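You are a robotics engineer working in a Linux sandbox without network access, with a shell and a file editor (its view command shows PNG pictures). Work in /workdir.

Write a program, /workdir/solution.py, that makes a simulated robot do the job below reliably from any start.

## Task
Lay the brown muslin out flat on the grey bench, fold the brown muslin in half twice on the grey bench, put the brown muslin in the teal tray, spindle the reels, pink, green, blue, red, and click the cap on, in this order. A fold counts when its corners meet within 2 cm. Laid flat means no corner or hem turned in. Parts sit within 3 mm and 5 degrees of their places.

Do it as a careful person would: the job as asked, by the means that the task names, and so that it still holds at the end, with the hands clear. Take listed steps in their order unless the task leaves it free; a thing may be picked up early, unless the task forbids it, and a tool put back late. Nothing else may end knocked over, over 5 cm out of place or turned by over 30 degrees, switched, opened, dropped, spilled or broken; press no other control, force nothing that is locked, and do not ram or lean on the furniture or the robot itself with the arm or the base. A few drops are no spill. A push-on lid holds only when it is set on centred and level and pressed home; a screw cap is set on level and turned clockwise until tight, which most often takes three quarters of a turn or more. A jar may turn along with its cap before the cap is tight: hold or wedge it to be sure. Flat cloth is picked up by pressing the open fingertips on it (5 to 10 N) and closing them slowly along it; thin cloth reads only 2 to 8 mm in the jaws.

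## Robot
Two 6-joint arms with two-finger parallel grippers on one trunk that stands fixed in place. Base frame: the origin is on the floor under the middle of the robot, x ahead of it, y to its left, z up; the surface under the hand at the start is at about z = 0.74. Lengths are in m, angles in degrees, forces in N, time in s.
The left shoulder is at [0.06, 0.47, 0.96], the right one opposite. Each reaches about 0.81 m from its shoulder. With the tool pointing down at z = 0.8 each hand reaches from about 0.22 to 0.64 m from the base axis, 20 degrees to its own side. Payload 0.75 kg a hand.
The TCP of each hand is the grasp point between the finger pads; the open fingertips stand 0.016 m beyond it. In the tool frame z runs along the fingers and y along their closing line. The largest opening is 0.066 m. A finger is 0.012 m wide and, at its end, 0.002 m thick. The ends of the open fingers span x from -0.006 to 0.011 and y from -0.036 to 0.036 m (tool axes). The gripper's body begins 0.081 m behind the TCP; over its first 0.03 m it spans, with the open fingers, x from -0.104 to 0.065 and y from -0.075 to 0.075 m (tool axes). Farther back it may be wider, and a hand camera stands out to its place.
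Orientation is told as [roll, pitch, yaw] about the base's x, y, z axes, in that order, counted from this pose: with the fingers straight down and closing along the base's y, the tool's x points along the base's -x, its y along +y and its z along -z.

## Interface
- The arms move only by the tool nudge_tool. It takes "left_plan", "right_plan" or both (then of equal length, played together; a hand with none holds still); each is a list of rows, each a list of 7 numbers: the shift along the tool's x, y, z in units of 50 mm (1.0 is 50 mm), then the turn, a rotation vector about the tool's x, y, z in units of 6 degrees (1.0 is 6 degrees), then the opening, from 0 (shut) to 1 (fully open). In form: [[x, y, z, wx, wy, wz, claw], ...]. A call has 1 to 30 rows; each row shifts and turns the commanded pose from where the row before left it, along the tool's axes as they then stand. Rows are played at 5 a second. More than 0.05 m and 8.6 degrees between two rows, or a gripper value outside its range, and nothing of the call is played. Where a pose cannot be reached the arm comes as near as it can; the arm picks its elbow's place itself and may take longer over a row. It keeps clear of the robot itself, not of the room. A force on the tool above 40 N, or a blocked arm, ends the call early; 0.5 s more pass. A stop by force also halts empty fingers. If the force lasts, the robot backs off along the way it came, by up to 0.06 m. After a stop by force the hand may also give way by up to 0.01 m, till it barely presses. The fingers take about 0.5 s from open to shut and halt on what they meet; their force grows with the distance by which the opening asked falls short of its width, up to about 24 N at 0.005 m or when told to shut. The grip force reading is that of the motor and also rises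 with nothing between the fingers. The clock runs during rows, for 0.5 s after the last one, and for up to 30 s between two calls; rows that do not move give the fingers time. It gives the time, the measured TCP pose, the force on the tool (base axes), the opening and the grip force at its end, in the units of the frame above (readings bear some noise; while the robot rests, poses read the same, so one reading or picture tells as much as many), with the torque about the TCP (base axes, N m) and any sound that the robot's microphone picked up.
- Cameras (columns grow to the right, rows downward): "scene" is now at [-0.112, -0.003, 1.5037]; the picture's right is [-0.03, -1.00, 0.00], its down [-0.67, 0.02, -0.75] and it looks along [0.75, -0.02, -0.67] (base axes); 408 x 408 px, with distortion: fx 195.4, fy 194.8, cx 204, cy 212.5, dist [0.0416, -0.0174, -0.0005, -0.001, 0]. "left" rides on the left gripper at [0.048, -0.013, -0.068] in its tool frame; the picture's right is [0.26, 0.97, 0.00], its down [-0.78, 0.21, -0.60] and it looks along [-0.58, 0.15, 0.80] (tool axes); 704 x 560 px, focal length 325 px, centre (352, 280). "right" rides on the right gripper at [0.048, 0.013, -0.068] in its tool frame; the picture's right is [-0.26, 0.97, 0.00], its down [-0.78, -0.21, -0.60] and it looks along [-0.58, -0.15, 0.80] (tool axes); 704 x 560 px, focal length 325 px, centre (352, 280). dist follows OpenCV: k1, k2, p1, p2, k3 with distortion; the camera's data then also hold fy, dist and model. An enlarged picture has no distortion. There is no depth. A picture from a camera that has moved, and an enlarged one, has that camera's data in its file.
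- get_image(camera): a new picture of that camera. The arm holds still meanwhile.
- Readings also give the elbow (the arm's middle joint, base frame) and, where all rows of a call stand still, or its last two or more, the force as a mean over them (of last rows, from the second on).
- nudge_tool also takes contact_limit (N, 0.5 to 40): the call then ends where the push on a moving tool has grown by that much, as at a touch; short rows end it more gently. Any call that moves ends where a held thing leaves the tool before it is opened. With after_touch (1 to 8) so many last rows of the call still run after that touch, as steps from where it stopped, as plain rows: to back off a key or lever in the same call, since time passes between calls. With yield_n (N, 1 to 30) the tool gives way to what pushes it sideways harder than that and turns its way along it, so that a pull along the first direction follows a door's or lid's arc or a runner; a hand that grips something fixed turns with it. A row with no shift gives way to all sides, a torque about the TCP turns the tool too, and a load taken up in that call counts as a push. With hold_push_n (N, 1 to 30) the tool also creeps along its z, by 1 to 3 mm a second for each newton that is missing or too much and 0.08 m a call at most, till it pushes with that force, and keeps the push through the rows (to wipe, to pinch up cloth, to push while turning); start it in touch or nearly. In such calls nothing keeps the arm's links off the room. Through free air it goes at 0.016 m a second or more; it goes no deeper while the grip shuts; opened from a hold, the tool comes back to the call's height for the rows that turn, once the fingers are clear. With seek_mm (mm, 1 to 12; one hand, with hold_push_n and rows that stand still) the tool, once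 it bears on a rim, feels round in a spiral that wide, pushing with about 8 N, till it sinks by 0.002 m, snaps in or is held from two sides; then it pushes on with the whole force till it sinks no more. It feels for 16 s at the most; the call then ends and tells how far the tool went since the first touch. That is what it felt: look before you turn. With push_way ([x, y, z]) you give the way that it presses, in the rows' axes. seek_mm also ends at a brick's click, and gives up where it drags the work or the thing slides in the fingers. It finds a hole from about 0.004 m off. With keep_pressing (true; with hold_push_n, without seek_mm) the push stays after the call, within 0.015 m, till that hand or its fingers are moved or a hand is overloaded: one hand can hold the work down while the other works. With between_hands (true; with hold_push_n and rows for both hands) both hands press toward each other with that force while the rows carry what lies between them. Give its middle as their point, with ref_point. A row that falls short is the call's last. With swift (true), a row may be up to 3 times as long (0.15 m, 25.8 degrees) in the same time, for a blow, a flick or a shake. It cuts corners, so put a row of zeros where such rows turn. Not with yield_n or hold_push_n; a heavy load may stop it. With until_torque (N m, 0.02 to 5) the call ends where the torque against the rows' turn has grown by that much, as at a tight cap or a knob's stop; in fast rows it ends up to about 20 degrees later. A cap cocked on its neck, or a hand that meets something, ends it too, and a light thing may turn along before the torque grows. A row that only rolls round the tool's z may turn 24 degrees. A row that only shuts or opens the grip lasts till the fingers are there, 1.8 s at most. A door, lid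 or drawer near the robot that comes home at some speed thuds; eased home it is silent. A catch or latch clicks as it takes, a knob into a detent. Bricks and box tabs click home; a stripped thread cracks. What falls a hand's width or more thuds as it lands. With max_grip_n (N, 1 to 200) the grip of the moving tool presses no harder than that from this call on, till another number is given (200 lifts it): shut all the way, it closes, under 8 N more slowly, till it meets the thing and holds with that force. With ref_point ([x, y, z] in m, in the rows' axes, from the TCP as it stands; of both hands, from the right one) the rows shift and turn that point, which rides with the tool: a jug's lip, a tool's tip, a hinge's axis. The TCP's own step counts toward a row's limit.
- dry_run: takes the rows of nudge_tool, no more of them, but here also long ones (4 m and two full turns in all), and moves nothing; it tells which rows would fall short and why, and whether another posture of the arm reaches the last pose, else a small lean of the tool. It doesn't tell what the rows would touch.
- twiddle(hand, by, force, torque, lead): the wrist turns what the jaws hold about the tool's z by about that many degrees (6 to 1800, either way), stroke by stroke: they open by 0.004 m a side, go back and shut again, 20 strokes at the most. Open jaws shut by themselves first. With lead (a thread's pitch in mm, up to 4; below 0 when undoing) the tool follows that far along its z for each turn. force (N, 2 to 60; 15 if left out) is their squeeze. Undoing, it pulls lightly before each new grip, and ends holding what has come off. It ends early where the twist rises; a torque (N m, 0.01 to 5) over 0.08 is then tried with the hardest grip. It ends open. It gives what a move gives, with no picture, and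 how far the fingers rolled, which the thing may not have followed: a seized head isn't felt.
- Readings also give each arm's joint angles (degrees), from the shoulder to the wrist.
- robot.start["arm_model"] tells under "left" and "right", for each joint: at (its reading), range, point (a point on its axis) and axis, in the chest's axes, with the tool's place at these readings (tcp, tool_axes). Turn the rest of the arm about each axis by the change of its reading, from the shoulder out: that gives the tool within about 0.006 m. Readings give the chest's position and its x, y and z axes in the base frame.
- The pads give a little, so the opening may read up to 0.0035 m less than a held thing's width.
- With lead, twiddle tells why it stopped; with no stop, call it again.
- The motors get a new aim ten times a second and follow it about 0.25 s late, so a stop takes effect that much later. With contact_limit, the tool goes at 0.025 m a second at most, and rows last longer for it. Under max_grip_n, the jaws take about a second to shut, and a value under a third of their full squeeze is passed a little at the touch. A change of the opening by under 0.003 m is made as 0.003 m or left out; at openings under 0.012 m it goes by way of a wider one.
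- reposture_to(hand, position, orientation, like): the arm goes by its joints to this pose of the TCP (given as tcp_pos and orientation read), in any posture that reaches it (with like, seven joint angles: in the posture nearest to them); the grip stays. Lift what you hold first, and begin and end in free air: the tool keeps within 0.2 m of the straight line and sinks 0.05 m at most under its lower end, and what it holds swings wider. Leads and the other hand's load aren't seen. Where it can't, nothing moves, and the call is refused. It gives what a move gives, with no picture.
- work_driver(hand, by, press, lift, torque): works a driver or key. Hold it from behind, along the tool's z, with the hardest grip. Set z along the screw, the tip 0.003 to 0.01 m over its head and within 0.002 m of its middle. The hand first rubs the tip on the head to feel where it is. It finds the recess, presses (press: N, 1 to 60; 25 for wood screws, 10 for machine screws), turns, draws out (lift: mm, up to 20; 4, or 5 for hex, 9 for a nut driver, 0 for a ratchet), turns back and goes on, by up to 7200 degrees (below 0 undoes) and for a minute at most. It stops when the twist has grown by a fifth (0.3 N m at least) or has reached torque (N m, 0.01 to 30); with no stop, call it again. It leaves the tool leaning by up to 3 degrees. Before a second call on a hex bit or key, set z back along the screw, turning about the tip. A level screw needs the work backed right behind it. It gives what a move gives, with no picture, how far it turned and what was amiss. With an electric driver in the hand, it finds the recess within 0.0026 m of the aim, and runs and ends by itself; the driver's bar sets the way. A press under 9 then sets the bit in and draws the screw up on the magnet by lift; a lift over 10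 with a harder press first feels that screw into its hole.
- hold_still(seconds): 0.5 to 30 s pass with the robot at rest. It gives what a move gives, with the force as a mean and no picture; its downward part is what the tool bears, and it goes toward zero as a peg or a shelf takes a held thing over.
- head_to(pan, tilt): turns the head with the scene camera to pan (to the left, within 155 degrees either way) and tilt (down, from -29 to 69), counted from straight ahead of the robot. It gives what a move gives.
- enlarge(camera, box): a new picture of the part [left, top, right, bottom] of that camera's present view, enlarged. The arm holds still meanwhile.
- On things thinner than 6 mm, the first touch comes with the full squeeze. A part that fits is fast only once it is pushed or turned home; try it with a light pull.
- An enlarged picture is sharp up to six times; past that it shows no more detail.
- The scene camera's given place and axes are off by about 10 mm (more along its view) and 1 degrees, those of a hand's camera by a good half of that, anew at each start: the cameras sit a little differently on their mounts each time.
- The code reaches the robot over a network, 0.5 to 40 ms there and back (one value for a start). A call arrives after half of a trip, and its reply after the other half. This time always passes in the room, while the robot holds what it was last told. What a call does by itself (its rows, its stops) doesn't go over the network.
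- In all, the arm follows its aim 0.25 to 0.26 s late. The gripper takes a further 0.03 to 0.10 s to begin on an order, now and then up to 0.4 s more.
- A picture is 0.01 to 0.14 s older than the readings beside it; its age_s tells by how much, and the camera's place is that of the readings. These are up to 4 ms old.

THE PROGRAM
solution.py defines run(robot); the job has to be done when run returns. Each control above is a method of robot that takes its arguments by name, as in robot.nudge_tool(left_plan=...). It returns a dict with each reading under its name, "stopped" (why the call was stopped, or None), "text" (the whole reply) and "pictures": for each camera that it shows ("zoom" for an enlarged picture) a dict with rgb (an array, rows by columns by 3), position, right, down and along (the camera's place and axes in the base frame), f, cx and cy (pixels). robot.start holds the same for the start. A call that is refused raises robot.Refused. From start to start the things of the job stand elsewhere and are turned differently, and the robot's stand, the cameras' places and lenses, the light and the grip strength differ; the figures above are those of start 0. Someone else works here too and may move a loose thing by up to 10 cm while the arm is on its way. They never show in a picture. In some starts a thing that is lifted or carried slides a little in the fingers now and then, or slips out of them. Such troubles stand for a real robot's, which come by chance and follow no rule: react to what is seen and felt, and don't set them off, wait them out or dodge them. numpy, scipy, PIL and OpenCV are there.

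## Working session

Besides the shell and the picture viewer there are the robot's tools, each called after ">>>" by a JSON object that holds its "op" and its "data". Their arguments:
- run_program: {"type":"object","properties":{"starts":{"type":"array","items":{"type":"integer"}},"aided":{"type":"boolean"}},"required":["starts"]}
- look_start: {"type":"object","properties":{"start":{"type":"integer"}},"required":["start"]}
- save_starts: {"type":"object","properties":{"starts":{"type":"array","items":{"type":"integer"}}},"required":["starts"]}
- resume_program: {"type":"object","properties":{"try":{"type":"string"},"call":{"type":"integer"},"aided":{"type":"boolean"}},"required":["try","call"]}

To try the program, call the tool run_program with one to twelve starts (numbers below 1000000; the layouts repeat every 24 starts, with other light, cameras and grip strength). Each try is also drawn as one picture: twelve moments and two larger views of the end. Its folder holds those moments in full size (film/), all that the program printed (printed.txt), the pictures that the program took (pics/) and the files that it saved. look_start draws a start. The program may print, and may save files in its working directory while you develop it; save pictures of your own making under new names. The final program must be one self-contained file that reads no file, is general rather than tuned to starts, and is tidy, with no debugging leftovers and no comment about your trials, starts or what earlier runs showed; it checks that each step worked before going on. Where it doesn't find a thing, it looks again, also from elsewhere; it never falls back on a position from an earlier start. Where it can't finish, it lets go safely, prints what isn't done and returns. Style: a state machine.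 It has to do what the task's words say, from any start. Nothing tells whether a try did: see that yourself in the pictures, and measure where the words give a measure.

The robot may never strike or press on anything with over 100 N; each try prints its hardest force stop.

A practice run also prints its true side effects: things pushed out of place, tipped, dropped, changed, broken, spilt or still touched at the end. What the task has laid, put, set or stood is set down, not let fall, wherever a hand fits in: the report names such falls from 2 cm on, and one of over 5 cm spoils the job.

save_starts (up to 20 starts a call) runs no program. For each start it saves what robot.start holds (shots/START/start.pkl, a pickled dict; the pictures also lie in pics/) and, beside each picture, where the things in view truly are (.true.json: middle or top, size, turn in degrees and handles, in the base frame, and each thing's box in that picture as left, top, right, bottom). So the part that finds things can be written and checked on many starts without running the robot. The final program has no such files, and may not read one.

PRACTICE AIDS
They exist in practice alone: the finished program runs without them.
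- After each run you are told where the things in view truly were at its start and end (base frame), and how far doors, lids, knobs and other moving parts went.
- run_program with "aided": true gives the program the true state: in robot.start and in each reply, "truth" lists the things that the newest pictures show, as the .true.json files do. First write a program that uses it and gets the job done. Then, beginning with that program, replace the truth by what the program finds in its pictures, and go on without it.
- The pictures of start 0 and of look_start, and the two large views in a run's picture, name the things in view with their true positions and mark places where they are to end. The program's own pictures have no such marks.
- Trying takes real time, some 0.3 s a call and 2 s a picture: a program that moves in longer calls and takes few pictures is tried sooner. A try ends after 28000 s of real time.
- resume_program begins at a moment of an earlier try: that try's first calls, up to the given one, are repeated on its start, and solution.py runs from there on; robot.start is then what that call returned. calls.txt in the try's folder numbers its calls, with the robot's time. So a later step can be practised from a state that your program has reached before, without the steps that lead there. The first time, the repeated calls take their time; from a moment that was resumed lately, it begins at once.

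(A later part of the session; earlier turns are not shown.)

```bash
cd /workdir && cat src/e_handling.py src/g_muslin.py
```

```text
# ---------------------------------------------------------------- moves that several steps share

PARKED = {"left": (np.array([0.31, 0.50, 1.04]), pointing(0)), "right": (np.array([0.36, -0.42, 1.02]), pointing(0))}


def reachable_pose(rig, hand, tip, axes):
    """The pose with the fingertips at tip, leaned from these axes as far as the arm needs, its body clear of the bench."""
    leaned = rig.arms[hand].leaned_to_reach(np.asarray(tip, float), axes)
    if leaned is None:
        raise Trouble(f"the {hand} hand cannot reach {np.round(tip, 2)}")
    place, _ = tip_pose(tip, leaned)
    return place + UP * max(0.008 - clearance(hand, (place, leaned), 0.0, ()), 0.0), leaned


def travel(rig, goals, height, **options):
    """Go up to that height, across, and down to the goals."""
    routes = {}
    for hand, (place, axes) in goals.items():
        here, now = rig.pose(hand)
        routes[hand] = [reachable_pose(rig, hand, at_height(p + a @ FINGERTIP, max(height, (p + a @ FINGERTIP)[2])), a)
                        for p, a in ((here, now), (place, axes))] + [(place, axes)]
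    stopped = rig.follow(routes, **options)
    if stopped or any(norm(rig.pose(hand)[0] - place) > 0.025 for hand, (place, _) in goals.items()):
        raise Trouble(f"a hand did not get to its goal ({stopped or 'fell short'})")


def park(rig, hands=HANDS):
    away = [h for h in hands if norm(rig.pose(h)[0] - PARKED[h][0]) > 0.03]
    if away:
        travel(rig, {h: PARKED[h] for h in away}, 0.93, step=0.045)


def pushing_down(rig, hand, force):
    return {"hold_push_n": force, "push_way": [float(x) for x in -rig.pose(hand)[1][2]]}


def slide_tray(rig, tray, goals):
    """Take the tray by its left wall and slide it through the goals (x, y, yaw)."""
    def grip(pose, z):
        outward = perp(toward(pose[2]))
        return tip_pose(at_height(pose[:2] + outward * (TRAY_SIZE / 2 - 0.003), z), pointing(pose[2]))

    low = BENCH_Z + 0.017
    travel(rig, {"left": grip(tray, low + 0.035)}, 0.88, opening={"left": 0.028})
    rig.move({"left": grip(tray, low + 0.03)}, within=0.002)
    stopped = rig.move({"left": grip(tray, low)}, step=0.015)
    rig.set_jaws({"left": 0.0}, rows=2)
    log('  tray gripped', st(rig, 'left'))  #D
    held = not stopped and 0.002 < rig.opening("left") < 0.009
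    if held:
        rig.follow({"left": [grip(goal, low) for goal in goals]}, step=0.018)
        rig.move({"left": grip(goals[-1], low)}, step=0.015)
    rig.set_jaws({"left": 0.022})
    place, axes = rig.pose("left")
    rig.move({"left": (place + 0.06 * UP, axes)})
    if not held:
        raise Trouble("the fingers missed the tray's wall")


# ---------------------------------------------------------------- the muslin

Grip = namedtuple("Grip", "cost target spot axes straddles")

STRADDLE_OPENING, STRADDLE_PRESS, BITE = 0.064, 5.0, 0.017
PINCH_OPENING, PINCH_PRESS = 0.032, 7.0
HEM_SPAN = 0.316        # between the fingertips, when they hold a hem taut by its corners
FOLD_LIFT, FOLD_DRAG = 0.2, 0.215       # held at that height, the cloth ends that far ahead
SPRING = 0.063          # folded over and let go, a corner springs that far past the fingertips
# Distance still to go and height of a hand that lays a hanging cloth out behind it, in cloth lengths.
LAY_ROUTE = ((1.15, 1.06), (1.15, 0.92), (0.8, 0.85), (0.57, 0.64), (0.36, 0.43), (0.18, 0.22), (0.06, 0.1), (0.0, 0.055))
# Share of the way and height of a hand that folds the cloth over and draws it taut.
FOLD_ROUTE = ((0.2, 0.14), (0.45, 0.08), (0.7, 0.04), (0.88, 0.026), (1.0, 0.02))


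def bench_pose(spot, axes, rise=0.0):
    """The pose with the fingertips that far above the spot."""
    return tip_pose(at_height(spot, BENCH_Z + 0.002 + rise + FINGERTIP_HALF_WIDTH * abs(axes[2, 0])), axes)


class Muslin:
    """Spreading, folding and carrying the muslin on the free part of the bench."""

    def __init__(self, rig, front, right, posts):
        self.rig, self.front, self.right, self.posts = rig, front, right, posts
        self.place = np.array([front + 0.032, max(right + 0.02, -0.04)])    # of the near right corner, laid flat
        self.near = np.array([front + 0.2, right + 0.15])
        self.laid_by_hem = False
        self.chance = np.random.default_rng(0)

    # -- looking

    def see(self):
        zone = at_height(rectangle((self.front + 0.21, self.right + 0.2), (0.46, 0.6), 0.0), BENCH_Z)
        sheet = Sheet(self.rig.scene_view(zone), Chart((self.front - 0.002, -0.45), (0.95, 0.7), 0.0015), self.near, 0.004)
        self.near = sheet.middle
        snap(self.rig, sheet)  #D
        return sheet

    def see_close(self, hand, spot):
        low = np.maximum(spot - 0.075, [self.front, -np.inf])
        view = self.rig.look(hand)
        save(f'h{self.rig.ncall:03d}', view)  #D
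        return Sheet(view, Chart(low, spot + 0.075, 0.0007), spot, 0.0006)

    @staticmethod
    def is_flat(sheet):
        tips = sheet.corners()
        sides = [norm(a.corner - b.corner) for a, b in zip(tips, tips[1:] + tips[:1])]
        return all(map(is_square, tips)) and min(sides) > CLOTH_SIDE - 0.017 and sheet.share > 0.94

    def lies_ready(self, sheet):
        """Whether the cloth lies flat, and where both hands can fold it."""
        right, _, _, left = (tip.corner for tip in sheet.corners())
        return (self.is_flat(sheet) and abs(right[1] - self.place[1]) < 0.04 and abs(heading(left - right) - 90) < 8
                and self.front + 0.017 < min(left[0], right[0]) < self.front + 0.1)

    # -- taking hold

    def fits(self, hand, spot, axes, opening):
        fingers = spot + np.outer((1, -1), opening / 2 * axes[:2, 1])
        return (fingers[:, 0].min() > self.front + 0.002 and fingers[:, 1].min() > self.right - 0.065
                and clearance(hand, bench_pose(spot, axes), opening, self.posts) > 0.006)

    def plan_grip(self, hand, sheet, target, tip=None):
        """The best way for that hand to take the cloth at the target, or None; across the tip, if there is one."""
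        arm, options = self.rig.arms[hand], []
        ahead = arm.heading_to(target)
        for yaw in ahead + np.arange(-110, 111, 10):
            askew = abs(wrap(yaw - heading(tip.inward), 180)) if tip else 0.0
            strain = askew / 40 + abs(yaw - ahead) / 150
            spot = sheet.straddle_spot(tip, yaw, STRADDLE_OPENING, BITE) if tip and askew < 35 else None
            if spot is not None:
                options.append((strain, yaw, spot, True))
            spot = sheet.pinch_spot(target, yaw, PINCH_OPENING)
            if spot is not None:
                options.append((strain + 100 * norm(spot - target), yaw, spot, False))
        best = None
        for cost, yaw, spot, straddles in sorted(options, key=lambda option: option[0]):
            if best and cost >= best.cost:
                break
            axes = arm.level_grip(at_height(spot, BENCH_Z), yaw)
            if axes is not None and self.fits(hand, spot, axes, STRADDLE_OPENING if straddles else PINCH_OPENING):
                grip = Grip(cost + (lean_of(axes) / 25) ** 2, target, spot, axes, straddles)
                best = grip if best is None or grip.cost < best.cost else best
        return best

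    def corner_grip(self, hand, tip, lean=0.0):
        """The grip straight across a square corner, leaning at least that far."""
        arm = self.rig.arms[hand]
        spot = tip.corner + BITE * tip.inward
        yaw = arm.heading_to(spot) + wrap(heading(tip.inward) - arm.heading_to(spot), 180)
        axes = arm.level_grip(at_height(spot, BENCH_Z), yaw)
        if axes is None:
            raise Trouble(f"a corner is out of the {hand} hand's reach")
        return Grip(0.0, tip.point, spot, pointing(yaw, max(lean, lean_of(axes))), True)

    def hover(self, grips):
        travel(self.rig, {h: bench_pose(g.spot, g.axes, 0.05) for h, g in grips.items()}, 0.88,
               opening={h: STRADDLE_OPENING for h in grips}, step=0.045)

    def aim(self, hand, grip, bite, exactly):
        """The grip as the hand's own camera sees it from just above."""
        sheet, yaw = self.see_close(hand, grip.spot), yaw_of(grip.axes)
        tips = [tip for tip in sheet.tips(0.024) if grip.straddles and norm(tip.point - grip.target) < 0.03]
        for tip in sorted(tips, key=lambda tip: norm(tip.point - grip.target)):
            spot = sheet.straddle_spot(tip, yaw, STRADDLE_OPENING, bite)
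            if spot is not None and self.fits(hand, spot, grip.axes, STRADDLE_OPENING):
                return grip._replace(target=tip.point, spot=spot)
        spot = None if exactly else sheet.pinch_spot(grip.spot, yaw, PINCH_OPENING)
        if spot is None or norm(spot - grip.spot) > 0.035 or not self.fits(hand, spot, grip.axes, PINCH_OPENING):
            raise Trouble("the muslin is not where it was seen")
        return grip._replace(spot=spot, straddles=False)

    def holds(self, hand):
        return self.rig.jaws[hand] == 0 and self.rig.opening(hand) > 0.0005

    def take(self, hand, grip, bite=BITE, exactly=False):
        """From just above, press the open fingertips down and shut them slowly; gives the grip as it was made."""
        rig = self.rig
        for _ in range(3):
            grip = self.aim(hand, grip, bite, exactly)
            opening, press = (STRADDLE_OPENING, STRADDLE_PRESS) if grip.straddles else (PINCH_OPENING, PINCH_PRESS)
            down = bench_pose(grip.spot, grip.axes)
            rig.move({hand: bench_pose(grip.spot, grip.axes, 0.015)}, within=0.002, opening={hand: opening})
            if norm(rig.pose(hand)[0] - down[0]) > 0.025:
                raise Trouble("a hand did not get down to the muslin")
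            rig.follow({hand: [down, rig.arms[hand].pressing_pose(*down, -0.7 * press * UP)]}, step=0.008, pressing=True)
            rig.set_jaws({hand: opening}, rows=2, **pushing_down(rig, hand, press))
            log('  pressed', grip.straddles, f3(grip.spot), 'yaw', round(yaw_of(grip.axes)), st(rig, hand))  #D
            if rig.set_jaws({hand: 0.0}, rows=8, **pushing_down(rig, hand, press)):
                rig.set_jaws({hand: 0.0})
            rig.follow({hand: [down, bench_pose(grip.spot, grip.axes, 0.015)]}, step=0.012)
            log('  shut', st(rig, hand))  #D
            if self.holds(hand):
                return grip
            rig.move({hand: bench_pose(grip.spot, grip.axes, 0.05)}, opening={hand: STRADDLE_OPENING})
        raise Trouble("the fingers did not catch the muslin")

    # -- carrying

    def carry(self, routes, step=0.03):
        """Take the cloth through waypoints (tip, axes), the hands leaning as far as their arms need."""
        rig = self.rig
        poses = {h: [reachable_pose(rig, h, tip, axes) for tip, axes in route] for h, route in routes.items()}
        if rig.follow(poses, step=step) or not all(self.holds(hand) for hand in routes):
            raise Trouble("the muslin slipped out of the fingers")

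    def glide(self, goals, step=0.035):
        """Carry the cloth straight to each hand's (tip, axes)."""
        rig, routes = self.rig, {}
        shares = np.linspace(0, 1, 2 + int(max(norm(tip - rig.tip(h)) for h, (tip, _) in goals.items()) / 0.07))[1:]
        for hand, (tip, axes) in goals.items():
            here, now, last = rig.tip(hand), rig.pose(hand)[1], reachable_pose(rig, hand, tip, axes)[1]
            routes[hand] = [(here + t * (tip - here), now @ turn(t * rotvec_of(now.T @ last))) for t in shares]
        self.carry(routes, step)

    def stretch(self, most):
        """Move the hands apart until the cloth holds them back; tells how far apart they keep it taut."""
        rig, gain = self.rig, 0.016
        while True:
            apart = rig.tip("left") - rig.tip("right")
            if norm(apart) > most - 0.008:
                return min(norm(apart), most)
            self.carry({h: [(rig.tip(h) + SIDE[h] * 0.008 * unit(apart), rig.pose(h)[1])] for h in HANDS})
            gain, last = norm(rig.tip("left") - rig.tip("right")) - norm(apart), gain
            log('   stretch', f3(norm(apart) + gain), f3(gain), f3(rig.force('right')[1] - rig.force('left')[1], 1))  #D
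            if gain + last < 0.02:
                return norm(apart) - 0.004

    def lay(self, ends, axes, way, length, room=1.15):
        """Lay the hanging cloth out behind the hands as they go that way to their ends, over room lengths at most."""
        routes = {h: [(end + at_height(-min(back, room) * length * way, up * length), axes[h]) for back, up in LAY_ROUTE]
                  for h, end in ends.items()}
        self.glide({h: route[0] for h, route in routes.items()})
        self.carry({h: route[1:] for h, route in routes.items()}, step=0.022)

    def release(self, hands):
        """Open the hands where they are and take them away."""
        rig = self.rig
        rig.set_jaws({h: 0.04 for h in hands}, rows=2)
        rig.follow({h: [reachable_pose(rig, h, rig.tip(h) + 0.05 * UP, rig.pose(h)[1])] for h in hands}, step=0.02)
        park(rig)

    def put_down(self):
        """Lower whatever the hands still hold of the cloth onto the free part of the bench, and let go."""
        rig = self.rig
        holding = [h for h in HANDS if self.holds(h)]
        if holding:
            inward = np.mean([np.clip(rig.tip(h)[:2], self.place + 0.08, self.place + (0.16, 0.2)) - rig.tip(h)[:2]
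                              for h in holding], 0) * (len(holding) == 1 or np.array([1, 0]))
            rig.follow({h: [reachable_pose(rig, h, at_height(rig.tip(h)[:2] + inward, z), pointing(yaw_of(rig.pose(h)[1])))
                            for z in (rig.tip(h)[2], BENCH_Z + 0.04)] for h in holding})
            self.release(holding)

    # -- spreading

    def open_further(self, sheet):
        """One step toward flat: lay the cloth out by a hem if one shows, else open it crosswise."""
        hem = self.plan_hem(sheet) if sheet.share > (0.7 if self.laid_by_hem else 0.3) else None
        self.laid_by_hem = False
        if hem:
            self.lay_by_hem(sheet, *hem)
            self.laid_by_hem = True
        else:
            self.open_crosswise(self.lift_by_a_corner(sheet))

    def lift_by_a_corner(self, sheet):
        choices = [(grip.cost / 3 + corner_doubt(tip) / 2 - 25 * norm(tip.point - sheet.middle) + self.chance.random(), hand, grip)
                   for tip in sheet.tips() for hand in HANDS for grip in [self.plan_grip(hand, sheet, tip.point, tip)] if grip]
        if not choices:
            raise Trouble("no part of the muslin is within reach")
        _, hand, grip = min(choices, key=lambda choice: choice[0])
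        self.hover({hand: grip})
        self.take(hand, grip)
        axes = pointing(self.rig.arms[hand].heading_to(sheet.middle))
        self.glide({hand: (at_height((self.rig.tip(hand)[:2] + sheet.middle) / 2, BENCH_Z + 0.2), axes)})
        self.glide({hand: (at_height(self.place + (0.1, 0.11), BENCH_Z + 0.47), axes)})
        return hand

    def open_crosswise(self, hand):
        """One hand holds the cloth by a corner. The other takes it beside the opposite one, and both lay it out."""
        rig, other = self.rig, OTHER[hand]
        first, last = ((self.front + 0.08, 0.21), (self.front + 0.2, self.right + 0.02)) if hand == "right" else (
            (self.front + 0.1, self.right + 0.05), (self.front + 0.2, self.right + 0.42))
        first, last = np.array(first), np.array(last)
        axes = pointing(rig.arms[hand].heading_to((first + last) / 2))
        route = [(at_height(first + t * (last - first), BENCH_Z + up), axes)
                 for t, up in ((0, 0.46), (0.15, 0.42), (0.4, 0.33), (0.65, 0.24), (0.85, 0.17), (1, 0.13))]
        self.glide({hand: route[0]})
        self.carry({hand: route[1:]}, step=0.025)
        sheet = self.see()
        end = sheet.tip_toward(heading(first - last)).index
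        beside = [sheet.edge[(end + k * round(0.06 / sheet.STEP)) % len(sheet.edge)] for k in (1, -1)]
        grips = [grip for point in beside for grip in [self.plan_grip(other, sheet, point)] if grip]
        if not grips:
            raise Trouble("the trailing end of the muslin is out of reach")
        grip = min(grips, key=lambda grip: grip.cost)
        self.hover({other: grip})
        self.take(other, grip)
        apart = np.clip(norm(rig.tip("left") - rig.tip("right")) - 0.02, 0.22, 0.4)
        axes = {h: pointing(-SIDE[h] * 35) for h in HANDS}
        self.glide({h: (np.array([self.front + 0.08, self.right + 0.22 + SIDE[h] * apart / 2, BENCH_Z + 0.3]), axes[h])
                    for h in HANDS})
        apart = self.stretch(0.43)
        self.lay({h: np.array([self.front + 0.29, self.right + 0.02 + apart * (h == "left"), BENCH_Z]) for h in HANDS},
                 axes, toward(0), 0.24)
        self.release(HANDS)

    def plan_hem(self, sheet):
        """Both hands' tips and grips for the pair of tips that looks most like the ends of a hem, or None."""
        choices, grips = [], {}
        for a, b in itertools.permutations(sheet.tips(), 2):
            length = norm(b.point - a.point)
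            bow = np.abs((sheet.arc(a.index, b.index) - a.point) @ perp(unit(b.point - a.point))).max()
            if 0.26 < length < 0.365 and bow < 0.04:
                tips = dict(zip(("right", "left"), sorted((a, b), key=lambda tip: tip.point[1])))
                for hand, tip in tips.items():
                    if (hand, tip.index) not in grips:
                        grips[hand, tip.index] = self.plan_grip(hand, sheet, tip.point, tip)
                pair = {hand: grips[hand, tip.index] for hand, tip in tips.items()}
                if all(pair.values()):
                    doubt = abs(length - 0.338) / 0.02 + bow / 0.012 + corner_doubt(a) + corner_doubt(b)
                    choices.append((doubt + sum(grip.cost for grip in pair.values()) / 4 + self.chance.random(), tips, pair))
                log('  hem', f3(a.point), f3(b.point), f3(choices[-1][0], 1) if all(pair.values()) else None)  #D
        return min(choices, key=lambda choice: choice[0])[1:] if choices else None

    def lay_by_hem(self, sheet, tips, grips):
        """Lift the cloth by the ends of a hem and lay it out, so that its good corners come to lie near the robot."""
        rig, hem = self.rig, tips["left"].point - tips["right"].point
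        self.hover(grips)
        grips = {h: self.take(h, grips[h]) for h in HANDS}
        held_well = (sheet.share > 0.7 and norm(tips["left"].corner - tips["right"].corner) > CLOTH_SIDE - 0.02
                     and all(is_square(tips[h]) and grips[h].straddles for h in HANDS)
                     and (sheet.middle - tips["right"].point) @ toward(0) > 0.1 and abs(heading(hem) - 90) < 35)
        inset = np.mean([abs((g.spot - tips["right"].point) @ perp(unit(hem))) for g in grips.values()])
        length = CLOTH_SIDE - 0.007 - np.clip(inset, 0.01, 0.04)
        axes = {h: pointing(np.clip(wrap(yaw_of(g.axes) + 90 - heading(hem)), -70, 70)) for h, g in grips.items()}
        span = grips["left"].spot - grips["right"].spot
        apart, centre = min(norm(span) - 0.02, HEM_SPAN), grips["right"].spot + span / 2
        middle = self.place[1] + CLOTH_SIDE / 2 - 0.02 * (not held_well)
        self.glide({h: (at_height(centre + SIDE[h] * apart / 2 * unit(span) + 0.4 * (sheet.middle - centre), BENCH_Z + 0.15),
                        grips[h].axes) for h in HANDS})
        self.glide({h: (np.array([self.front + 0.17, middle + SIDE[h] * apart / 2, BENCH_Z + 0.37]), axes[h]) for h in HANDS})
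        apart = HEM_SPAN if held_well else self.stretch(HEM_SPAN)
        log('  lay', 'fine' if held_well else 'rough', f3(length), f3(apart))  #D
        x = self.place[0] + (CLOTH_SIDE - length - 0.005 if held_well else length)
        ends = {h: np.array([x, middle + SIDE[h] * apart / 2, BENCH_Z]) for h in HANDS}
        if not held_well:
            self.lay(ends, axes, toward(0), length, (x - self.front) / length)
            return self.release(HANDS)
        room = next((room for room in np.arange(1.15, 1.0, -0.025) if rig.arms["right"].leaned_to_reach(
            ends["right"] + length * np.array([room, 0, LAY_ROUTE[0][1]]), axes["right"], 78) is not None), 1.0)
        for _ in range(3):
            self.lay(ends, axes, toward(180), length, room)
            sheet = self.see()
            if all(is_square(sheet.tip_toward(way)) and sheet.tip_toward(way).corner[0] > x + length - 0.02 for way in (-45, 45)):
                break
        return self.release(HANDS)

    # -- folding

    def fold_over(self, grips, lifted, find_corners):
        """Lift an end of the cloth to those places, then lay it over so that it springs onto the corners found."""
        rig = self.rig
        self.hover(grips)
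        grips = {h: self.take(h, grip, exactly=True) for h, grip in grips.items()}
        self.glide({h: (at_height(lifted[h], BENCH_Z + FOLD_LIFT), grips[h].axes) for h in HANDS}, step=0.022)
        corners = find_corners(self.see())
        across = unit(corners["left"] - corners["right"])
        way = perp(across) * np.sign(perp(across) @ (corners["left"] - lifted["left"]))
        routes = {}
        for hand in HANDS:
            here, goal = rig.tip(hand)[:2], corners[hand] - SPRING * way - SIDE[hand] * 0.018 * across
            routes[hand] = [(at_height(here + t * (goal - here), BENCH_Z + up), grips[hand].axes) for t, up in FOLD_ROUTE]
        log('  lower corners', f3(corners['left']), f3(corners['right']), 'lifted', f3(rig.tip('left')), f3(rig.tip('right')))  #D
        self.carry(routes, step=0.018)
        log('  over', f3(rig.tip('left')), f3(rig.tip('right')))  #D
        [save(f'o{rig.ncall:03d}{h}', rig.look(h)) for h in HANDS]  #D
        self.see()  #D
        self.release(HANDS)
        return corners

    def fold_once(self, sheet):
        """Near hem onto far hem."""
        near_right, far_right, far_left, near_left = sheet.corners()
        length = norm(far_left.corner - far_right.corner)
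        middle = (near_left.corner[1] + near_right.corner[1]) / 2
        middle += np.clip(self.place[1] + CLOTH_SIDE / 2 - middle, -0.015, 0.015)
        lifted = {h: np.array([self.front - 0.012, middle + SIDE[h] * HEM_SPAN / 2]) for h in HANDS}

        def far_corners(sheet):
            left = self.corner_near(sheet, lifted["left"] + (FOLD_DRAG, 0.018))
            hem = sheet.arc(left.index - round(0.22 / sheet.STEP), left.index - round(0.02 / sheet.STEP))[::-1]
            hem = hem[np.abs(hem[:, 0] - left.corner[0]) < 0.035]
            return {"left": left.corner, "right": left.corner + length * fit_line(hem)[1]}

        return self.fold_over({"left": self.corner_grip("left", near_left), "right": self.corner_grip("right", near_right)},
                              lifted, far_corners)

    def fold_twice(self, sheet):
        """Right end onto left end: the left hand has the two corners, the right hand the end of the crease."""
        near_right, far_right, _, _ = sheet.corners()
        grips = {"left": self.corner_grip("left", far_right), "right": self.corner_grip("right", near_right, lean=30)}
        y = self.place[1] - 0.02
        lifted = {h: np.array([grip.spot[0] - SIDE[h] * 0.004, y]) for h, grip in grips.items()}
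        return self.fold_over(grips, lifted, lambda sheet: {
            h: self.corner_near(sheet, lifted[h] + (SIDE[h] * 0.018, FOLD_DRAG)).corner for h in HANDS})

    @staticmethod
    def corner_near(sheet, point):
        tip = min(sheet.tips(), key=lambda tip: norm(tip.point - point), default=None)
        if tip is None or norm(tip.point - point) > 0.06:
            raise Trouble("the corner to fold onto is not in sight")
        return tip

    def lay_in_tray(self, sheet, tray):
        """Take all four corners in one grip and lay the folded cloth in along the tray's diagonal."""
        rig, grip = self.rig, self.corner_grip("left", sheet.corners()[2])
        self.hover({"left": grip})
        self.take("left", grip, bite=0.021, exactly=True)
        way, length = toward(tray[2] + 45), 0.225
        axes = pointing(heading(way))
        self.glide({"left": (at_height((grip.spot + sheet.middle) / 2, BENCH_Z + 0.12), axes)}, step=0.025)
        self.glide({"left": (at_height(sheet.middle, BENCH_Z + 0.3), axes)}, step=0.025)
        end = at_height(tray[:2] + 0.102 * way, BENCH_Z + TRAY_FLOOR + 0.005)
        self.glide({"left": (end + at_height(-length * way, 0.29), axes)})
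        save(f'p{rig.ncall:03d}', rig.scene_view(rig.tip('left') - [0, 0, 0.12], 0.2))  #D
        self.lay({"left": end}, {"left": axes}, way, length, 1.0)
        self.release(["left"])
```

```bash
cd /workdir && cat src/c_vision.py src/y_job.py dev/debug.py dev/run0.py dev/t6.py
```

```text
# ---------------------------------------------------------------- seeing

# Hue range (degrees), saturation range and least brightness, relative to the grey of the bench.
COLOURS = {"pink": (-28, -1, 0.17, 0.45, 0.55), "red": (-4, 14, 0.46, 0.85, 0.3), "green": (72, 125, 0.15, 0.6, 0.3),
           "blue": (204, 232, 0.19, 0.6, 0.3), "teal": (165, 203, 0.13, 0.75, 0.15), "brown": (19, 42, 0.27, 0.85, 0.1),
           "board": (-60, 24, 0.035, 0.17, 0.5)}


def sample(image, uv):
    """Bilinear values of the image at the pixels."""
    uv = np.asarray(uv, np.float32)
    flat = uv.reshape(len(uv), -1, 2)
    values = cv2.remap(image, flat[..., 0], flat[..., 1], cv2.INTER_LINEAR, borderMode=cv2.BORDER_REPLICATE)
    return values.reshape(uv.shape[:-1] + image.shape[2:])


def bench_grey(view):
    """The colour that the grey bench has in this picture."""
    grid = np.stack(np.meshgrid(np.arange(0.3, 0.9, 0.01), np.arange(-0.6, 0.5, 0.01)), -1).reshape(-1, 2)
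    points = at_height(grid, BENCH_Z)
    colours = sample(view.rgb, view.project(points[view.sees(points)])[:, None])[:, 0].astype(float)
    low, high = np.percentile(colours.min(1), [55, 90])
    return np.median(colours[(colours.min(1) >= low) & (colours.min(1) <= high)], 0)


def hsv_of(rgb, grey):
    return cv2.cvtColor(cv2.GaussianBlur(rgb.astype(np.float32), (0, 0), 0.7) / np.float32(grey), cv2.COLOR_RGB2HSV)


def colour_mask(hsv, name):
    low, high, pale, rich, dark = COLOURS[name]
    return (((hsv[..., 0] - low) % 360 <= high - low) & (hsv[..., 1] >= pale) & (hsv[..., 1] <= rich)
            & (hsv[..., 2] >= dark)).astype(np.uint8)


def disc(radius):
    return cv2.getStructuringElement(cv2.MORPH_ELLIPSE, (2 * radius + 1,) * 2)


def opened(mask, radius):
    return cv2.morphologyEx(mask, cv2.MORPH_OPEN, disc(radius))


def closed(mask, radius):
    return cv2.morphologyEx(mask, cv2.MORPH_CLOSE, disc(radius))


def blobs(mask, least=1):
    """The connected parts of a mask as (mask, area, centre), largest first."""
    count, labels, stats, centres = cv2.connectedComponentsWithStats(mask)
    order = sorted(range(1, count), key=lambda k: -stats[k, cv2.CC_STAT_AREA])[:12]
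    return [((labels == k).astype(np.uint8), stats[k, cv2.CC_STAT_AREA], centres[k])
            for k in order if stats[k, cv2.CC_STAT_AREA] >= least]


def outline(mask):
    return max(cv2.findContours(mask, cv2.RETR_EXTERNAL, cv2.CHAIN_APPROX_NONE)[0], key=len)[:, 0]


def filled(mask, contour):
    return cv2.fillPoly(np.zeros_like(mask), [np.round(contour).astype(np.int32)], 1)


def find_edges(view, points, tangents, reach, hidden=None, image=None, falling=None):
    """Look across the projected model edges for the nearest strong step in colour.

    Where falling is set, only a step down toward the tangent's right (seen from above) counts.
    Gives the pixels found, the unit normals there, and which of the points found one."""
    image = np.log(view.rgb.astype(np.float32) + 15) if image is None else image[..., None]
    uv = view.project(points)
    along = unit(view.project(points + 0.001 * tangents) - uv)
    normal = perp(along)
    steps = np.arange(-reach - 1, reach + 1.01, 0.5)
    line = uv[:, None] + steps[None, :, None] * normal[:, None]
    profile = sum(sample(image, line + k * along[:, None]) for k in range(-2, 3)) / 5
    profile = (profile[:, :-2] + 2 * profile[:, 1:-1] + profile[:, 2:]) / 4
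    change = profile[:, 2:] - profile[:, :-2]
    strength = np.linalg.norm(change, axis=-1)
    steps = steps[2:-2]
    peaks = np.zeros_like(strength, bool)
    peaks[:, 1:-1] = (strength[:, 1:-1] >= strength[:, :-2]) & (strength[:, 1:-1] > strength[:, 2:])
    if falling is not None:
        peaks &= (change.sum(-1) < 0) | ~falling[:, None]
    best = np.clip(np.argmax(peaks * np.sqrt(strength) * np.exp(-0.7 * (steps / reach) ** 2), 1), 1, len(steps) - 2)
    before, peak, after = (strength[np.arange(len(uv)), best + k] for k in (-1, 0, 1))
    shift = steps[best] + 0.5 * np.clip((before - after) / np.minimum(2 * (before - 2 * peak + after), -1e-9), -1, 1)
    pixels = uv + shift[:, None] * normal
    found = view.sees(points, 4) & (peak > 0.035) & peaks.any(1)
    if hidden is not None:
        found &= sample(hidden, pixels[:, None] + [[-3], [0], [3]] * normal[:, None]).max(1) == 0
    return pixels, normal, found


def faces(view, points, tangents):
    """Whether the camera stands on the outer side of these edges, which run anticlockwise."""
    return np.sum((points - view.place)[:, :2] * perp(tangents[:, :2]), 1) > 0


def tealness(view):
    levels = np.log(view.rgb.astype(np.float32) + 15)
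    return 2 * (levels[..., 1] + levels[..., 2]) - 4 * levels[..., 0]


def polygon_edges(corners, z, count, inset=0.012):
    """Points along the sides of a level polygon, and the sides' directions there."""
    points, tangents = [], []
    for a, b in zip(corners, np.roll(corners, -1, 0)):
        way = unit(b - a)
        points.append(np.linspace(a + inset * way, b - inset * way, count))
        tangents.append(np.tile(way, (count, 1)))
    return at_height(np.concatenate(points), z), at_height(np.concatenate(tangents), 0.0)


def circle_edges(centre, normal, radius, count):
    angles = np.linspace(0, 2 * np.pi, count, endpoint=False)
    spokes = at_height(np.stack([np.cos(angles), np.sin(angles)], -1), 0.0) @ turn_onto(UP, normal).T
    return centre + radius * spokes, np.cross(normal, spokes)


class Chart:
    """A level grid laid over a part of the bench: columns run along x, rows along y."""

    def __init__(self, low, high, cell):
        self.low, self.cell = np.asarray(low, float), cell
        self.shape = tuple(np.ceil((np.asarray(high) - self.low) / cell).astype(int)[::-1] + 1)

    def to_bench(self, cells):
        return self.low + np.asarray(cells, float) * self.cell

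    def to_cells(self, xy):
        return (np.asarray(xy, float)[..., :2] - self.low) / self.cell

    def points(self, z):
        return at_height(self.to_bench(np.stack(np.meshgrid(*map(np.arange, self.shape[::-1])), -1)), z)

    def draw(self, view, image, z):
        """The image of that view as seen from straight above, true at the height z."""
        points = self.points(z)
        top = sample(image, view.project(points))
        top[~view.sees(points, 0)] = 0
        return top


def best_rectangle(chart, score, size, yaws, allowed=True):
    """Middle and yaw of the rectangle of that size that gathers the most score inside and the least around it."""
    best, half = (-np.inf, None), int(np.ceil((norm(size) / 2 + 0.03) / chart.cell))
    for yaw in yaws:
        inside, around = (cv2.fillPoly(np.zeros((2 * half + 1,) * 2, np.float32), [np.round(
            rectangle((half, half), (size + grow) / chart.cell, yaw)).astype(np.int32)], 1) for grow in (0, 0.03))
        fit = np.where(allowed, cv2.filter2D(np.float32(score), -1, 2 * inside - around, borderType=0), -np.inf)
        if fit.max() > best[0]:
            best = fit.max(), np.r_[chart.to_bench(np.unravel_index(fit.argmax(), fit.shape)[::-1]), yaw]
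    return best[1]


def guess_tray(view):
    """Middle and yaw of the tray, roughly."""
    chart = Chart((0.15, -0.2), (0.9, 0.8), 0.004)
    hsv = chart.draw(view, hsv_of(view.rgb, bench_grey(view)), BENCH_Z + TRAY_HEIGHT)
    teal = colour_mask(hsv, "teal")
    if teal.sum() * chart.cell ** 2 < 0.15 * TRAY_SIZE ** 2:
        raise Trouble("the tray is not in sight")
    grey = (hsv[..., 2] > 0.6) & (hsv[..., 1] < 0.1)
    return best_rectangle(chart, teal - 1.0 * grey, np.full(2, TRAY_SIZE), np.arange(-45, 45, 2.0))


def tray_edges(tray):
    return polygon_edges(rectangle(tray[:2], np.full(2, TRAY_SIZE), tray[2]), BENCH_Z + TRAY_HEIGHT, 10, 0.025)


def find_reel_hole(view, hsv, name, near=None, within=None):
    """The pixel of the hole in the top of the reel of that colour, or None."""
    for mask, area, centre in blobs(closed(opened(colour_mask(hsv, name), 1), 1), 30):
        spot = view.on_level(centre, BOARD_Z + REEL_HEIGHT) if near is None else near
        if view.ray(centre)[2] > -0.1 and near is None:
            continue
        radius = REEL_RADIUS[name] * view.focal[0] / view.depth(spot)
        if not 0.3 < area / (np.pi * radius ** 2) < 2.6 or (near is None and not on_bench(spot)):
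            continue
        if near is not None and norm(view.project(near) - centre) > within * radius / REEL_RADIUS[name]:
            continue
        body = cv2.erode(filled(mask, outline(mask)), disc(1))
        face = np.percentile(hsv[..., 2][mask > 0], 70)
        for hole, size, middle in blobs(body & (hsv[..., 2] < 0.55 * face), 3):
            ring = (cv2.dilate(hole, disc(max(3, int(radius / 5)))) > 0) & (cv2.dilate(hole, disc(2)) == 0)
            if 0.005 < size / (np.pi * radius ** 2) < 0.1 and np.mean(hsv[..., 2][ring] > 0.75 * face) > 0.9:
                rows, columns = np.nonzero(cv2.dilate(hole, disc(2)))
                weight = np.clip(0.85 - hsv[rows, columns, 2] / face, 0, 0.35)
                return np.array([columns @ weight, rows @ weight]) / weight.sum()
    return None


def guess_reels(view):
    """Where the reels lie, roughly, by their colours."""
    hsv, places = hsv_of(view.rgb, bench_grey(view)), {}
    for name, radius in REEL_RADIUS.items():
        for _, area, centre in blobs(closed(opened(colour_mask(hsv, name), 1), 1), 12):
            spot = view.on_level(centre, BOARD_Z + REEL_HEIGHT / 2)
            if on_bench(spot) and 0.3 < area / (np.pi * (radius * view.focal[0] / view.depth(spot)) ** 2) < 2.6:
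                places.setdefault(name, spot)
    return places


def on_bench(point):
    """Whether a point lies on the part of the bench where the things of the job can be."""
    return 0.18 < point[0] < 0.85 and -0.65 < point[1] < 0.65


def guess_spindle(view, board):
    """Where the spindle stands, roughly: its foot is the dark disc on the board."""
    chart = Chart(board[:2] - 0.22, board[:2] + 0.22, 0.002)
    hsv = chart.draw(view, hsv_of(view.rgb, bench_grey(view)), BOARD_Z + 0.008)
    on_board = filled(np.zeros(chart.shape, np.uint8), chart.to_cells(rectangle(board[:2], BOARD_SIZE, board[2])))
    dark = ((hsv[..., 2] < 0.5) & (hsv[..., 1] < 0.25)).astype(np.float32) * on_board
    foot = disc(round(SPINDLE_FOOT_RADIUS / chart.cell)).astype(np.float32)
    fit = cv2.filter2D(dark, -1, foot / foot.sum(), borderType=0)
    if fit.max() < 0.3:
        raise Trouble("the spindle is not in sight")
    return chart.to_bench(np.unravel_index(fit.argmax(), fit.shape)[::-1])


def fit_line(points):
    """A point on the line through the points, and its direction from the first toward the last."""
    way = np.linalg.svd(points - points.mean(0), full_matrices=False)[2][0]
    return points.mean(0), way * np.sign(way @ (points[-1] - points[0]))


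def meeting_point(first, second):
    (a, u), (b, v) = first, second
    return a + u * ((b - a) @ perp(v)) / (u @ perp(v) + 1e-9)


Tip = namedtuple("Tip", "index point inward angle crooked blunt corner")


class Sheet:
    """The outline of the muslin on the bench, as one picture shows it."""

    STEP = 0.002

    def __init__(self, view, chart, near, least):
        self.view, self.chart = view, chart
        hsv = chart.draw(view, hsv_of(view.rgb, view.grey), BENCH_Z + 0.002)
        parts = blobs(closed(opened(colour_mask(hsv, "brown"), 1), 2), least / chart.cell ** 2)
        parts = [part for part in parts if np.median(hsv[..., 1][part[0] > 0]) < 0.64]
        if not parts:
            raise Trouble("the muslin is not in sight")
        mask = min(parts, key=lambda part: norm(chart.to_bench(part[2]) - near[:2]) / np.sqrt(part[1]))[0]
        self.mask = filled(mask, outline(mask))
        self.share = self.mask.sum() * (chart.cell / CLOTH_SIDE) ** 2
        self.middle = chart.to_bench(np.argwhere(self.mask).mean(0)[::-1])
        self.depth = cv2.distanceTransform(np.pad(self.mask, 1), cv2.DIST_L2, 5) * chart.cell
        edge = chart.to_bench(outline(self.mask)[::-1])
        edge = sum(np.roll(edge, k, 0) for k in (-1, 0, 1)) / 3
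        run = np.r_[0, np.cumsum(np.linalg.norm(np.diff(edge, axis=0), axis=1))]
        self.edge = np.stack([np.interp(np.arange(0, run[-1], self.STEP), run, edge[:, k]) for k in (0, 1)], -1)

    def inside(self, points):
        """How far inside the outline the points lie; 0 outside."""
        return sample(self.depth, self.chart.to_cells(points).reshape(len(points), -1, 2) + 1).reshape(points.shape[:-1])

    def arc(self, first, last):
        """The outline between two of its points, anticlockwise."""
        return self.edge[np.arange(first, first + (last - first) % len(self.edge) + 1) % len(self.edge)]

    def tip_at(self, index, span=0.05):
        """The shape of the outline round one of its points; blunt is how far it falls short of a sharp corner."""
        count = round(span / self.STEP)
        sides = self.arc(index + count // 5, index + count), self.arc(index - count, index - count // 5)[::-1]
        lines = [fit_line(side) for side in sides]
        corner = meeting_point(*lines)
        crooked = max(np.abs((side - point) @ perp(way)).max() for side, (point, way) in zip(sides, lines))
        inward = unit(perp(lines[0][1] - lines[1][1]))
        return Tip(index, self.edge[index], inward, (heading(lines[1][1]) - heading(lines[0][1])) % 360, crooked,
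                   np.linalg.norm(self.edge - corner, axis=1).min(), corner)

    def tip_toward(self, degrees):
        return self.tip_at(int(np.argmax(self.edge @ toward(degrees))))

    def tips(self, span=0.04):
        """The places where the outline juts out."""
        count = round(span / self.STEP)
        ahead, behind = (unit(np.roll(self.edge, k, 0) - self.edge) for k in (-count, count))
        angles = np.degrees(np.arctan2(np.sum(perp(ahead) * behind, 1), np.sum(ahead * behind, 1))) % 360
        sharpest = np.min([np.roll(angles, k) for k in range(-count // 2, count // 2 + 1)], 0)
        return [self.tip_at(i, 1.25 * span) for i in np.nonzero((angles < 145) & (angles <= sharpest))[0]]

    def corners(self):
        """The near right, far right, far left and near left corner of a roughly rectangular outline."""
        yaw = wrap(cv2.minAreaRect(np.float32(self.edge))[2], 90)
        return [self.tip_toward(yaw + way) for way in (-135, -45, 45, 135)]

    def pinch_spot(self, target, yaw, opening, margin=0.005):
        """The spot nearest to the target where both open fingertips stand on the cloth, or None."""
        spots = target + np.stack(np.meshgrid(*[np.arange(-0.08, 0.08, 0.002)] * 2), -1).reshape(-1, 2)
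        pads = [a * FINGERTIP_HALF_WIDTH * toward(yaw) + b * (opening / 2 + 0.001) * perp(toward(yaw))
                for a in (1, -1) for b in (1, 0, -1)]
        spots = spots[np.min([self.inside(spots + pad) for pad in pads], 0) >= margin]
        return spots[np.argmin(np.linalg.norm(spots - target, axis=1))] if len(spots) else None

    def straddle_spot(self, tip, yaw, opening, bite):
        """The spot where the open fingertips stand on the bench with a tip between them, or None.

        bite is how far a square corner would stick out beyond the fingers."""
        inward = toward(yaw) * np.sign(toward(yaw) @ tip.inward)
        along, across = np.arange(-0.012, 0.05, 0.001), np.arange(-0.042, 0.042, 0.001)
        cloth = self.inside(tip.point + along[:, None, None] * inward + across[:, None] * perp(inward)) > self.chart.cell / 2
        row = int(np.searchsorted(np.cumsum(cloth.sum(1)) * 1e-6, bite ** 2))
        if not 12 < row < 46:
            return None
        taken, band = across[cloth[row]], across[cloth[row - 6:row + 7].any(0)]
        spare = (opening - np.ptp(band)) / 2 - 0.003
        if spare < 0:
            return None
        middle = (band[0] + band[-1]) / 2
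        return tip.point + along[row] * inward + np.clip(taken.mean(), middle - spare / 2, middle + spare / 2) * perp(inward)


def corner_doubt(tip):
    """Near 0 for a tip that looks like a square corner lying flat."""
    return min(abs(tip.angle - 90) / 25, 2.0) + min(tip.crooked / 0.004, 1.5) + min(tip.blunt / 0.008, 1.5)


def is_square(tip):
    return abs(tip.angle - 90) < 17 and tip.crooked < 0.004 and tip.blunt < 0.008


# ---------------------------------------------------------------- the job

class Job:
    """The state machine. Each state does one step, checks it, and names the state that follows."""

    # State: how often it may be entered, and the state that follows trouble in it.
    STATES = {"survey": (3, "survey"), "move_tray_aside": (4, "move_tray_aside"), "spread": (24, "spread"),
              "fold_once": (8, "spread"), "fold_twice": (8, "spread"), "stow": (6, "spread"),
              "move_tray_back": (4, "move_tray_back")}

    def __init__(self, robot):
        self.rig = Rig(robot)
        self.state, self.visits = "survey", dict.fromkeys(self.STATES, 0)
        self.muslin = self.tray = self.tray_home = self.tray_aside = None

    def step(self):
        state = self.state
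        self.visits[state] += 1
        try:
            self.state = getattr(self, state)()
        except Trouble as trouble:
            log('TROUBLE', state, trouble)  #D
            self.state = self.STATES[state][1]
            self.recover()

    def recover(self):
        if self.muslin:
            self.muslin.put_down()
        park(self.rig)

    def survey(self):
        rig = self.rig
        rig.call("head_to", pan=0, tilt=48)
        rig.move(PARKED, opening={h: FULL_OPENING for h in HANDS})
        rig.scene = View(rig.call("get_image", camera="scene")["pictures"]["scene"])
        survey = Survey(rig)
        survey.take_pictures()
        agreement = survey.solve()
        log(agreement, survey.board, survey.tray, survey.bench)  #D
        rig.scene = rig.scene.moved(rig.scene.place + rig.scene_error[:3], turn(rig.scene_error[3:]) @ rig.scene.axes)
        self.board, self.holes = survey.board, survey.holes
        rig.board = survey.board  #D
        front, right = survey.bench[0], survey.board[1] + 0.17
        self.spindle = guess_spindle(survey.shots[1]["view"], survey.board)
        posts = [(*self.spindle, 0.008, BOARD_Z + SPINDLE_HEIGHT), (*self.spindle, SPINDLE_FOOT_RADIUS, BOARD_Z + 0.013)]
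        posts += [(*hole[:2], REEL_RADIUS[name] + 0.003, BOARD_Z + 0.029) for name, hole in survey.holes.items()]
        self.muslin = Muslin(rig, front, right, posts)
        self.tray_home = np.r_[survey.tray[:2], wrap(survey.tray[2], 90)]
        self.tray, self.tray_aside = self.tray_home, np.array([front + 0.135, right + 0.67, 0.0])
        return "move_tray_aside"

    def tray_route(self):
        home, aside = self.tray_home, self.tray_aside
        return [home, np.array([aside[0] + 0.005, home[1] + 0.03, home[2] / 2]), np.array([aside[0], home[1] + 0.08, 0.0]), aside]

    def move_tray_aside(self):
        slide_tray(self.rig, self.tray, self.tray_route()[1:])
        park(self.rig)
        self.tray = self.tray_aside
        return "spread"

    def spread(self):
        sheet = self.muslin.see()
        if self.muslin.lies_ready(sheet):
            return "fold_once"
        self.muslin.open_further(sheet)
        return "spread"

    def fold_once(self):
        self.muslin.fold_once(self.muslin.see())
        return "fold_twice"

    def fold_twice(self):
        self.muslin.fold_twice(self.muslin.see())
        return "stow"

    def stow(self):
        self.muslin.lay_in_tray(self.muslin.see(), self.tray)
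        save('tray1', self.rig.scene_view(at_height(self.tray[:2], BENCH_Z), 0.18)); log('in tray', f3(tcorners(self.rig)))  #D
        return "move_tray_back"

    def move_tray_back(self):
        slide_tray(self.rig, self.tray, self.tray_route()[-2::-1])
        park(self.rig)
        save('tray2', self.rig.scene_view(at_height(self.tray_home[:2], BENCH_Z), 0.18)); log('home', f3(tcorners(self.rig)))  #D
        return "done"
import time, pickle, traceback, os
_LOG=[None]
def log(*a):
    if _LOG[0] is None: _LOG[0]=open('log.txt','a')
    print(*a,file=_LOG[0],flush=True)
def f3(v,n=3): return np.round(np.asarray(v,float),n).tolist()
TRUTH={}
_call=Rig.call
def _logged(self,control,**k):
    r=_call(self,control,**k); self.ncall=getattr(self,'ncall',0)+1
    for t in r.get('truth') or []: TRUTH[t['name']]=t
    if r.get('stopped'): log('   STOP',self.ncall,r['stopped'][:150])
    return r
Rig.call=_logged
def st(rig,h): return f"[{rig.ncall} t{rig.reading['time_s']}] {h} tip{f3(rig.tip(h),4)} lean{angle_between(rig.pose(h)[1][:,2],-UP):.0f} F{f3(rig.force(h),1)} w{rig.opening(h)}"
import glob as _glob, copy as _copy
def checkpoint(job,name):
    rig=job.rig; robot=rig.robot; rig.robot=None; rig.reading.pop('pictures',None)
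    f=open(f'ck_{rig.ncall:04d}_{name}.pkl','wb'); _P(f).dump((dict(job.__dict__),TRUTH)); f.close(); rig.robot=robot
    open('ck.txt','a').write(f"{rig.ncall} {name} {rig.reading['time_s']} {' '.join(map(str,list(rig.reading['left_tcp_pos'])+list(rig.reading['right_tcp_pos'])))}\n")
    log('== checkpoint',rig.ncall,name,rig.reading['time_s'])
class _P(pickle.Pickler):
    def persistent_id(self,o):
        return o.__name__ if isinstance(o,type) and globals().get(o.__name__) is o and o.__module__==Trouble.__module__ else None
    def reducer_override(self,o):
        t=type(o)
        if t.__module__==Trouble.__module__ and globals().get(t.__name__) is t and not isinstance(o,type):
            import copyreg; return copyreg._reconstructor,(t,object,None),o.__dict__
        return NotImplemented
class _U(pickle.Unpickler):
    def persistent_load(self,n): return globals()[n]
def restore(job,robot):
    s=robot.start
    if s['time_s']<1: return None
    key=np.r_[s['time_s']*0.01,s['left_tcp_pos'],s['right_tcp_pos']]; c=[]
    for f in _glob.glob('/workdir/runs/*_start'+os.getcwd().split('start')[-1].split('_')[0]+'*/ck.txt'):
        for l in open(f):
            w=l.split(); c.append((round(norm(np.array(w[2:],float)*np.r_[0.01,np.ones(6)]-key),4),-int(f.split('/')[-2][:3]),f[:-6]+f'ck_{int(w[0]):04d}_{w[1]}.pkl',w[1]))
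    d,_,f,name=min(c); log('restore',f,d)
    state,T=_U(open(f,'rb')).load(); job.__dict__.update(state); TRUTH.update(T); job.rig.robot=robot
    return name
def save(name,view):
    cv2.imwrite(name+'.png',view.rgb[...,::-1]); pickle.dump((view.__dict__,dict(TRUTH)),open(name+'.pkl','wb'))
def gauge(job,p):
    job=getattr(job,'rig',job)
    B=np.array(TRUTH['small project board']['centre']); p=np.asarray(p,float)
    return (p-B)@turn(UP*np.radians(wrap(job.board[2],180))).T+np.r_[job.board[:2],B[2]]
def tcorners(job): return gauge(job,TRUTH['brown muslin']['own_corners'])
_play=Rig.play
def _checked(self,paths,**k):
    for h,p in paths.items():
        sp=[self.arms[h].spare(a,b) for a,b,_ in p]
        if min(sp)<-1: log('   REACH',h,f3(min(sp),1),f3(p[int(np.argmin(sp))][0]))
    return _play(self,paths,**k)
Rig.play=_checked

def snap(rig,sh):
    name=f's{rig.ncall:03d}'; save(name,sh.view)
    m=TRUTH.get('brown muslin')
    log(name,'share',f3(sh.share,2),*[f"({t.corner[0]:.3f},{t.corner[1]:.3f} a{t.angle:.0f} c{t.crooked*1000:.1f} b{t.blunt*1000:.1f})" for t in sh.corners()])
    if m: log('     true',f3(tcorners(rig)),'open',m['lies_open'],'top',m['top_z'])
def run(robot):
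    job=Job.__new__(Job)
    if not restore(job,robot): job.__init__(robot)
    t0=job.rig.reading['time_s']
    while job.state!='done' and not STOP(job,job.rig.reading['time_s']-t0):
        try: job.step()
        except Exception: log(traceback.format_exc()); return
        checkpoint(job,job.state)
def STOP(job,t): return t>260
_restore=restore
def restore(job,robot):
    name=_restore(job,robot)
    if name=='end':
        rig=job.rig; rig.grey={'left':np.array([171,184,181.]),'right':np.array([179,181,174.])}; rig.board=job.board
        rig.grey['scene']=bench_grey(rig.scene)
        job.muslin=Muslin(rig,job.front,job.yr,job.m.posts); job.state='spread'; job.visits=dict.fromkeys(Job.STATES,0)
        job.tray_home=np.r_[job.tray[:2],wrap(job.tray[2],90)]; job.tray=job.tray_aside=np.array([job.front+0.135,job.yr+0.67,0]); del job.m
    return name
```

```bash
cd /workdir/runs/025_start14 && ../../m 4 380 s137.png s162.png s180.png s184.png s213.png s233.png s237.png s271.png s294.png s314.png; cat ../../m; ls ../../view
```

```text
#!/bin/bash
# usage: ./m cols height files...  -> view/a.png
python /workdir/dev/mont.py /workdir/view/a.png "$@"
a.png
b.png
scenes0.png
scenes1.png
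```

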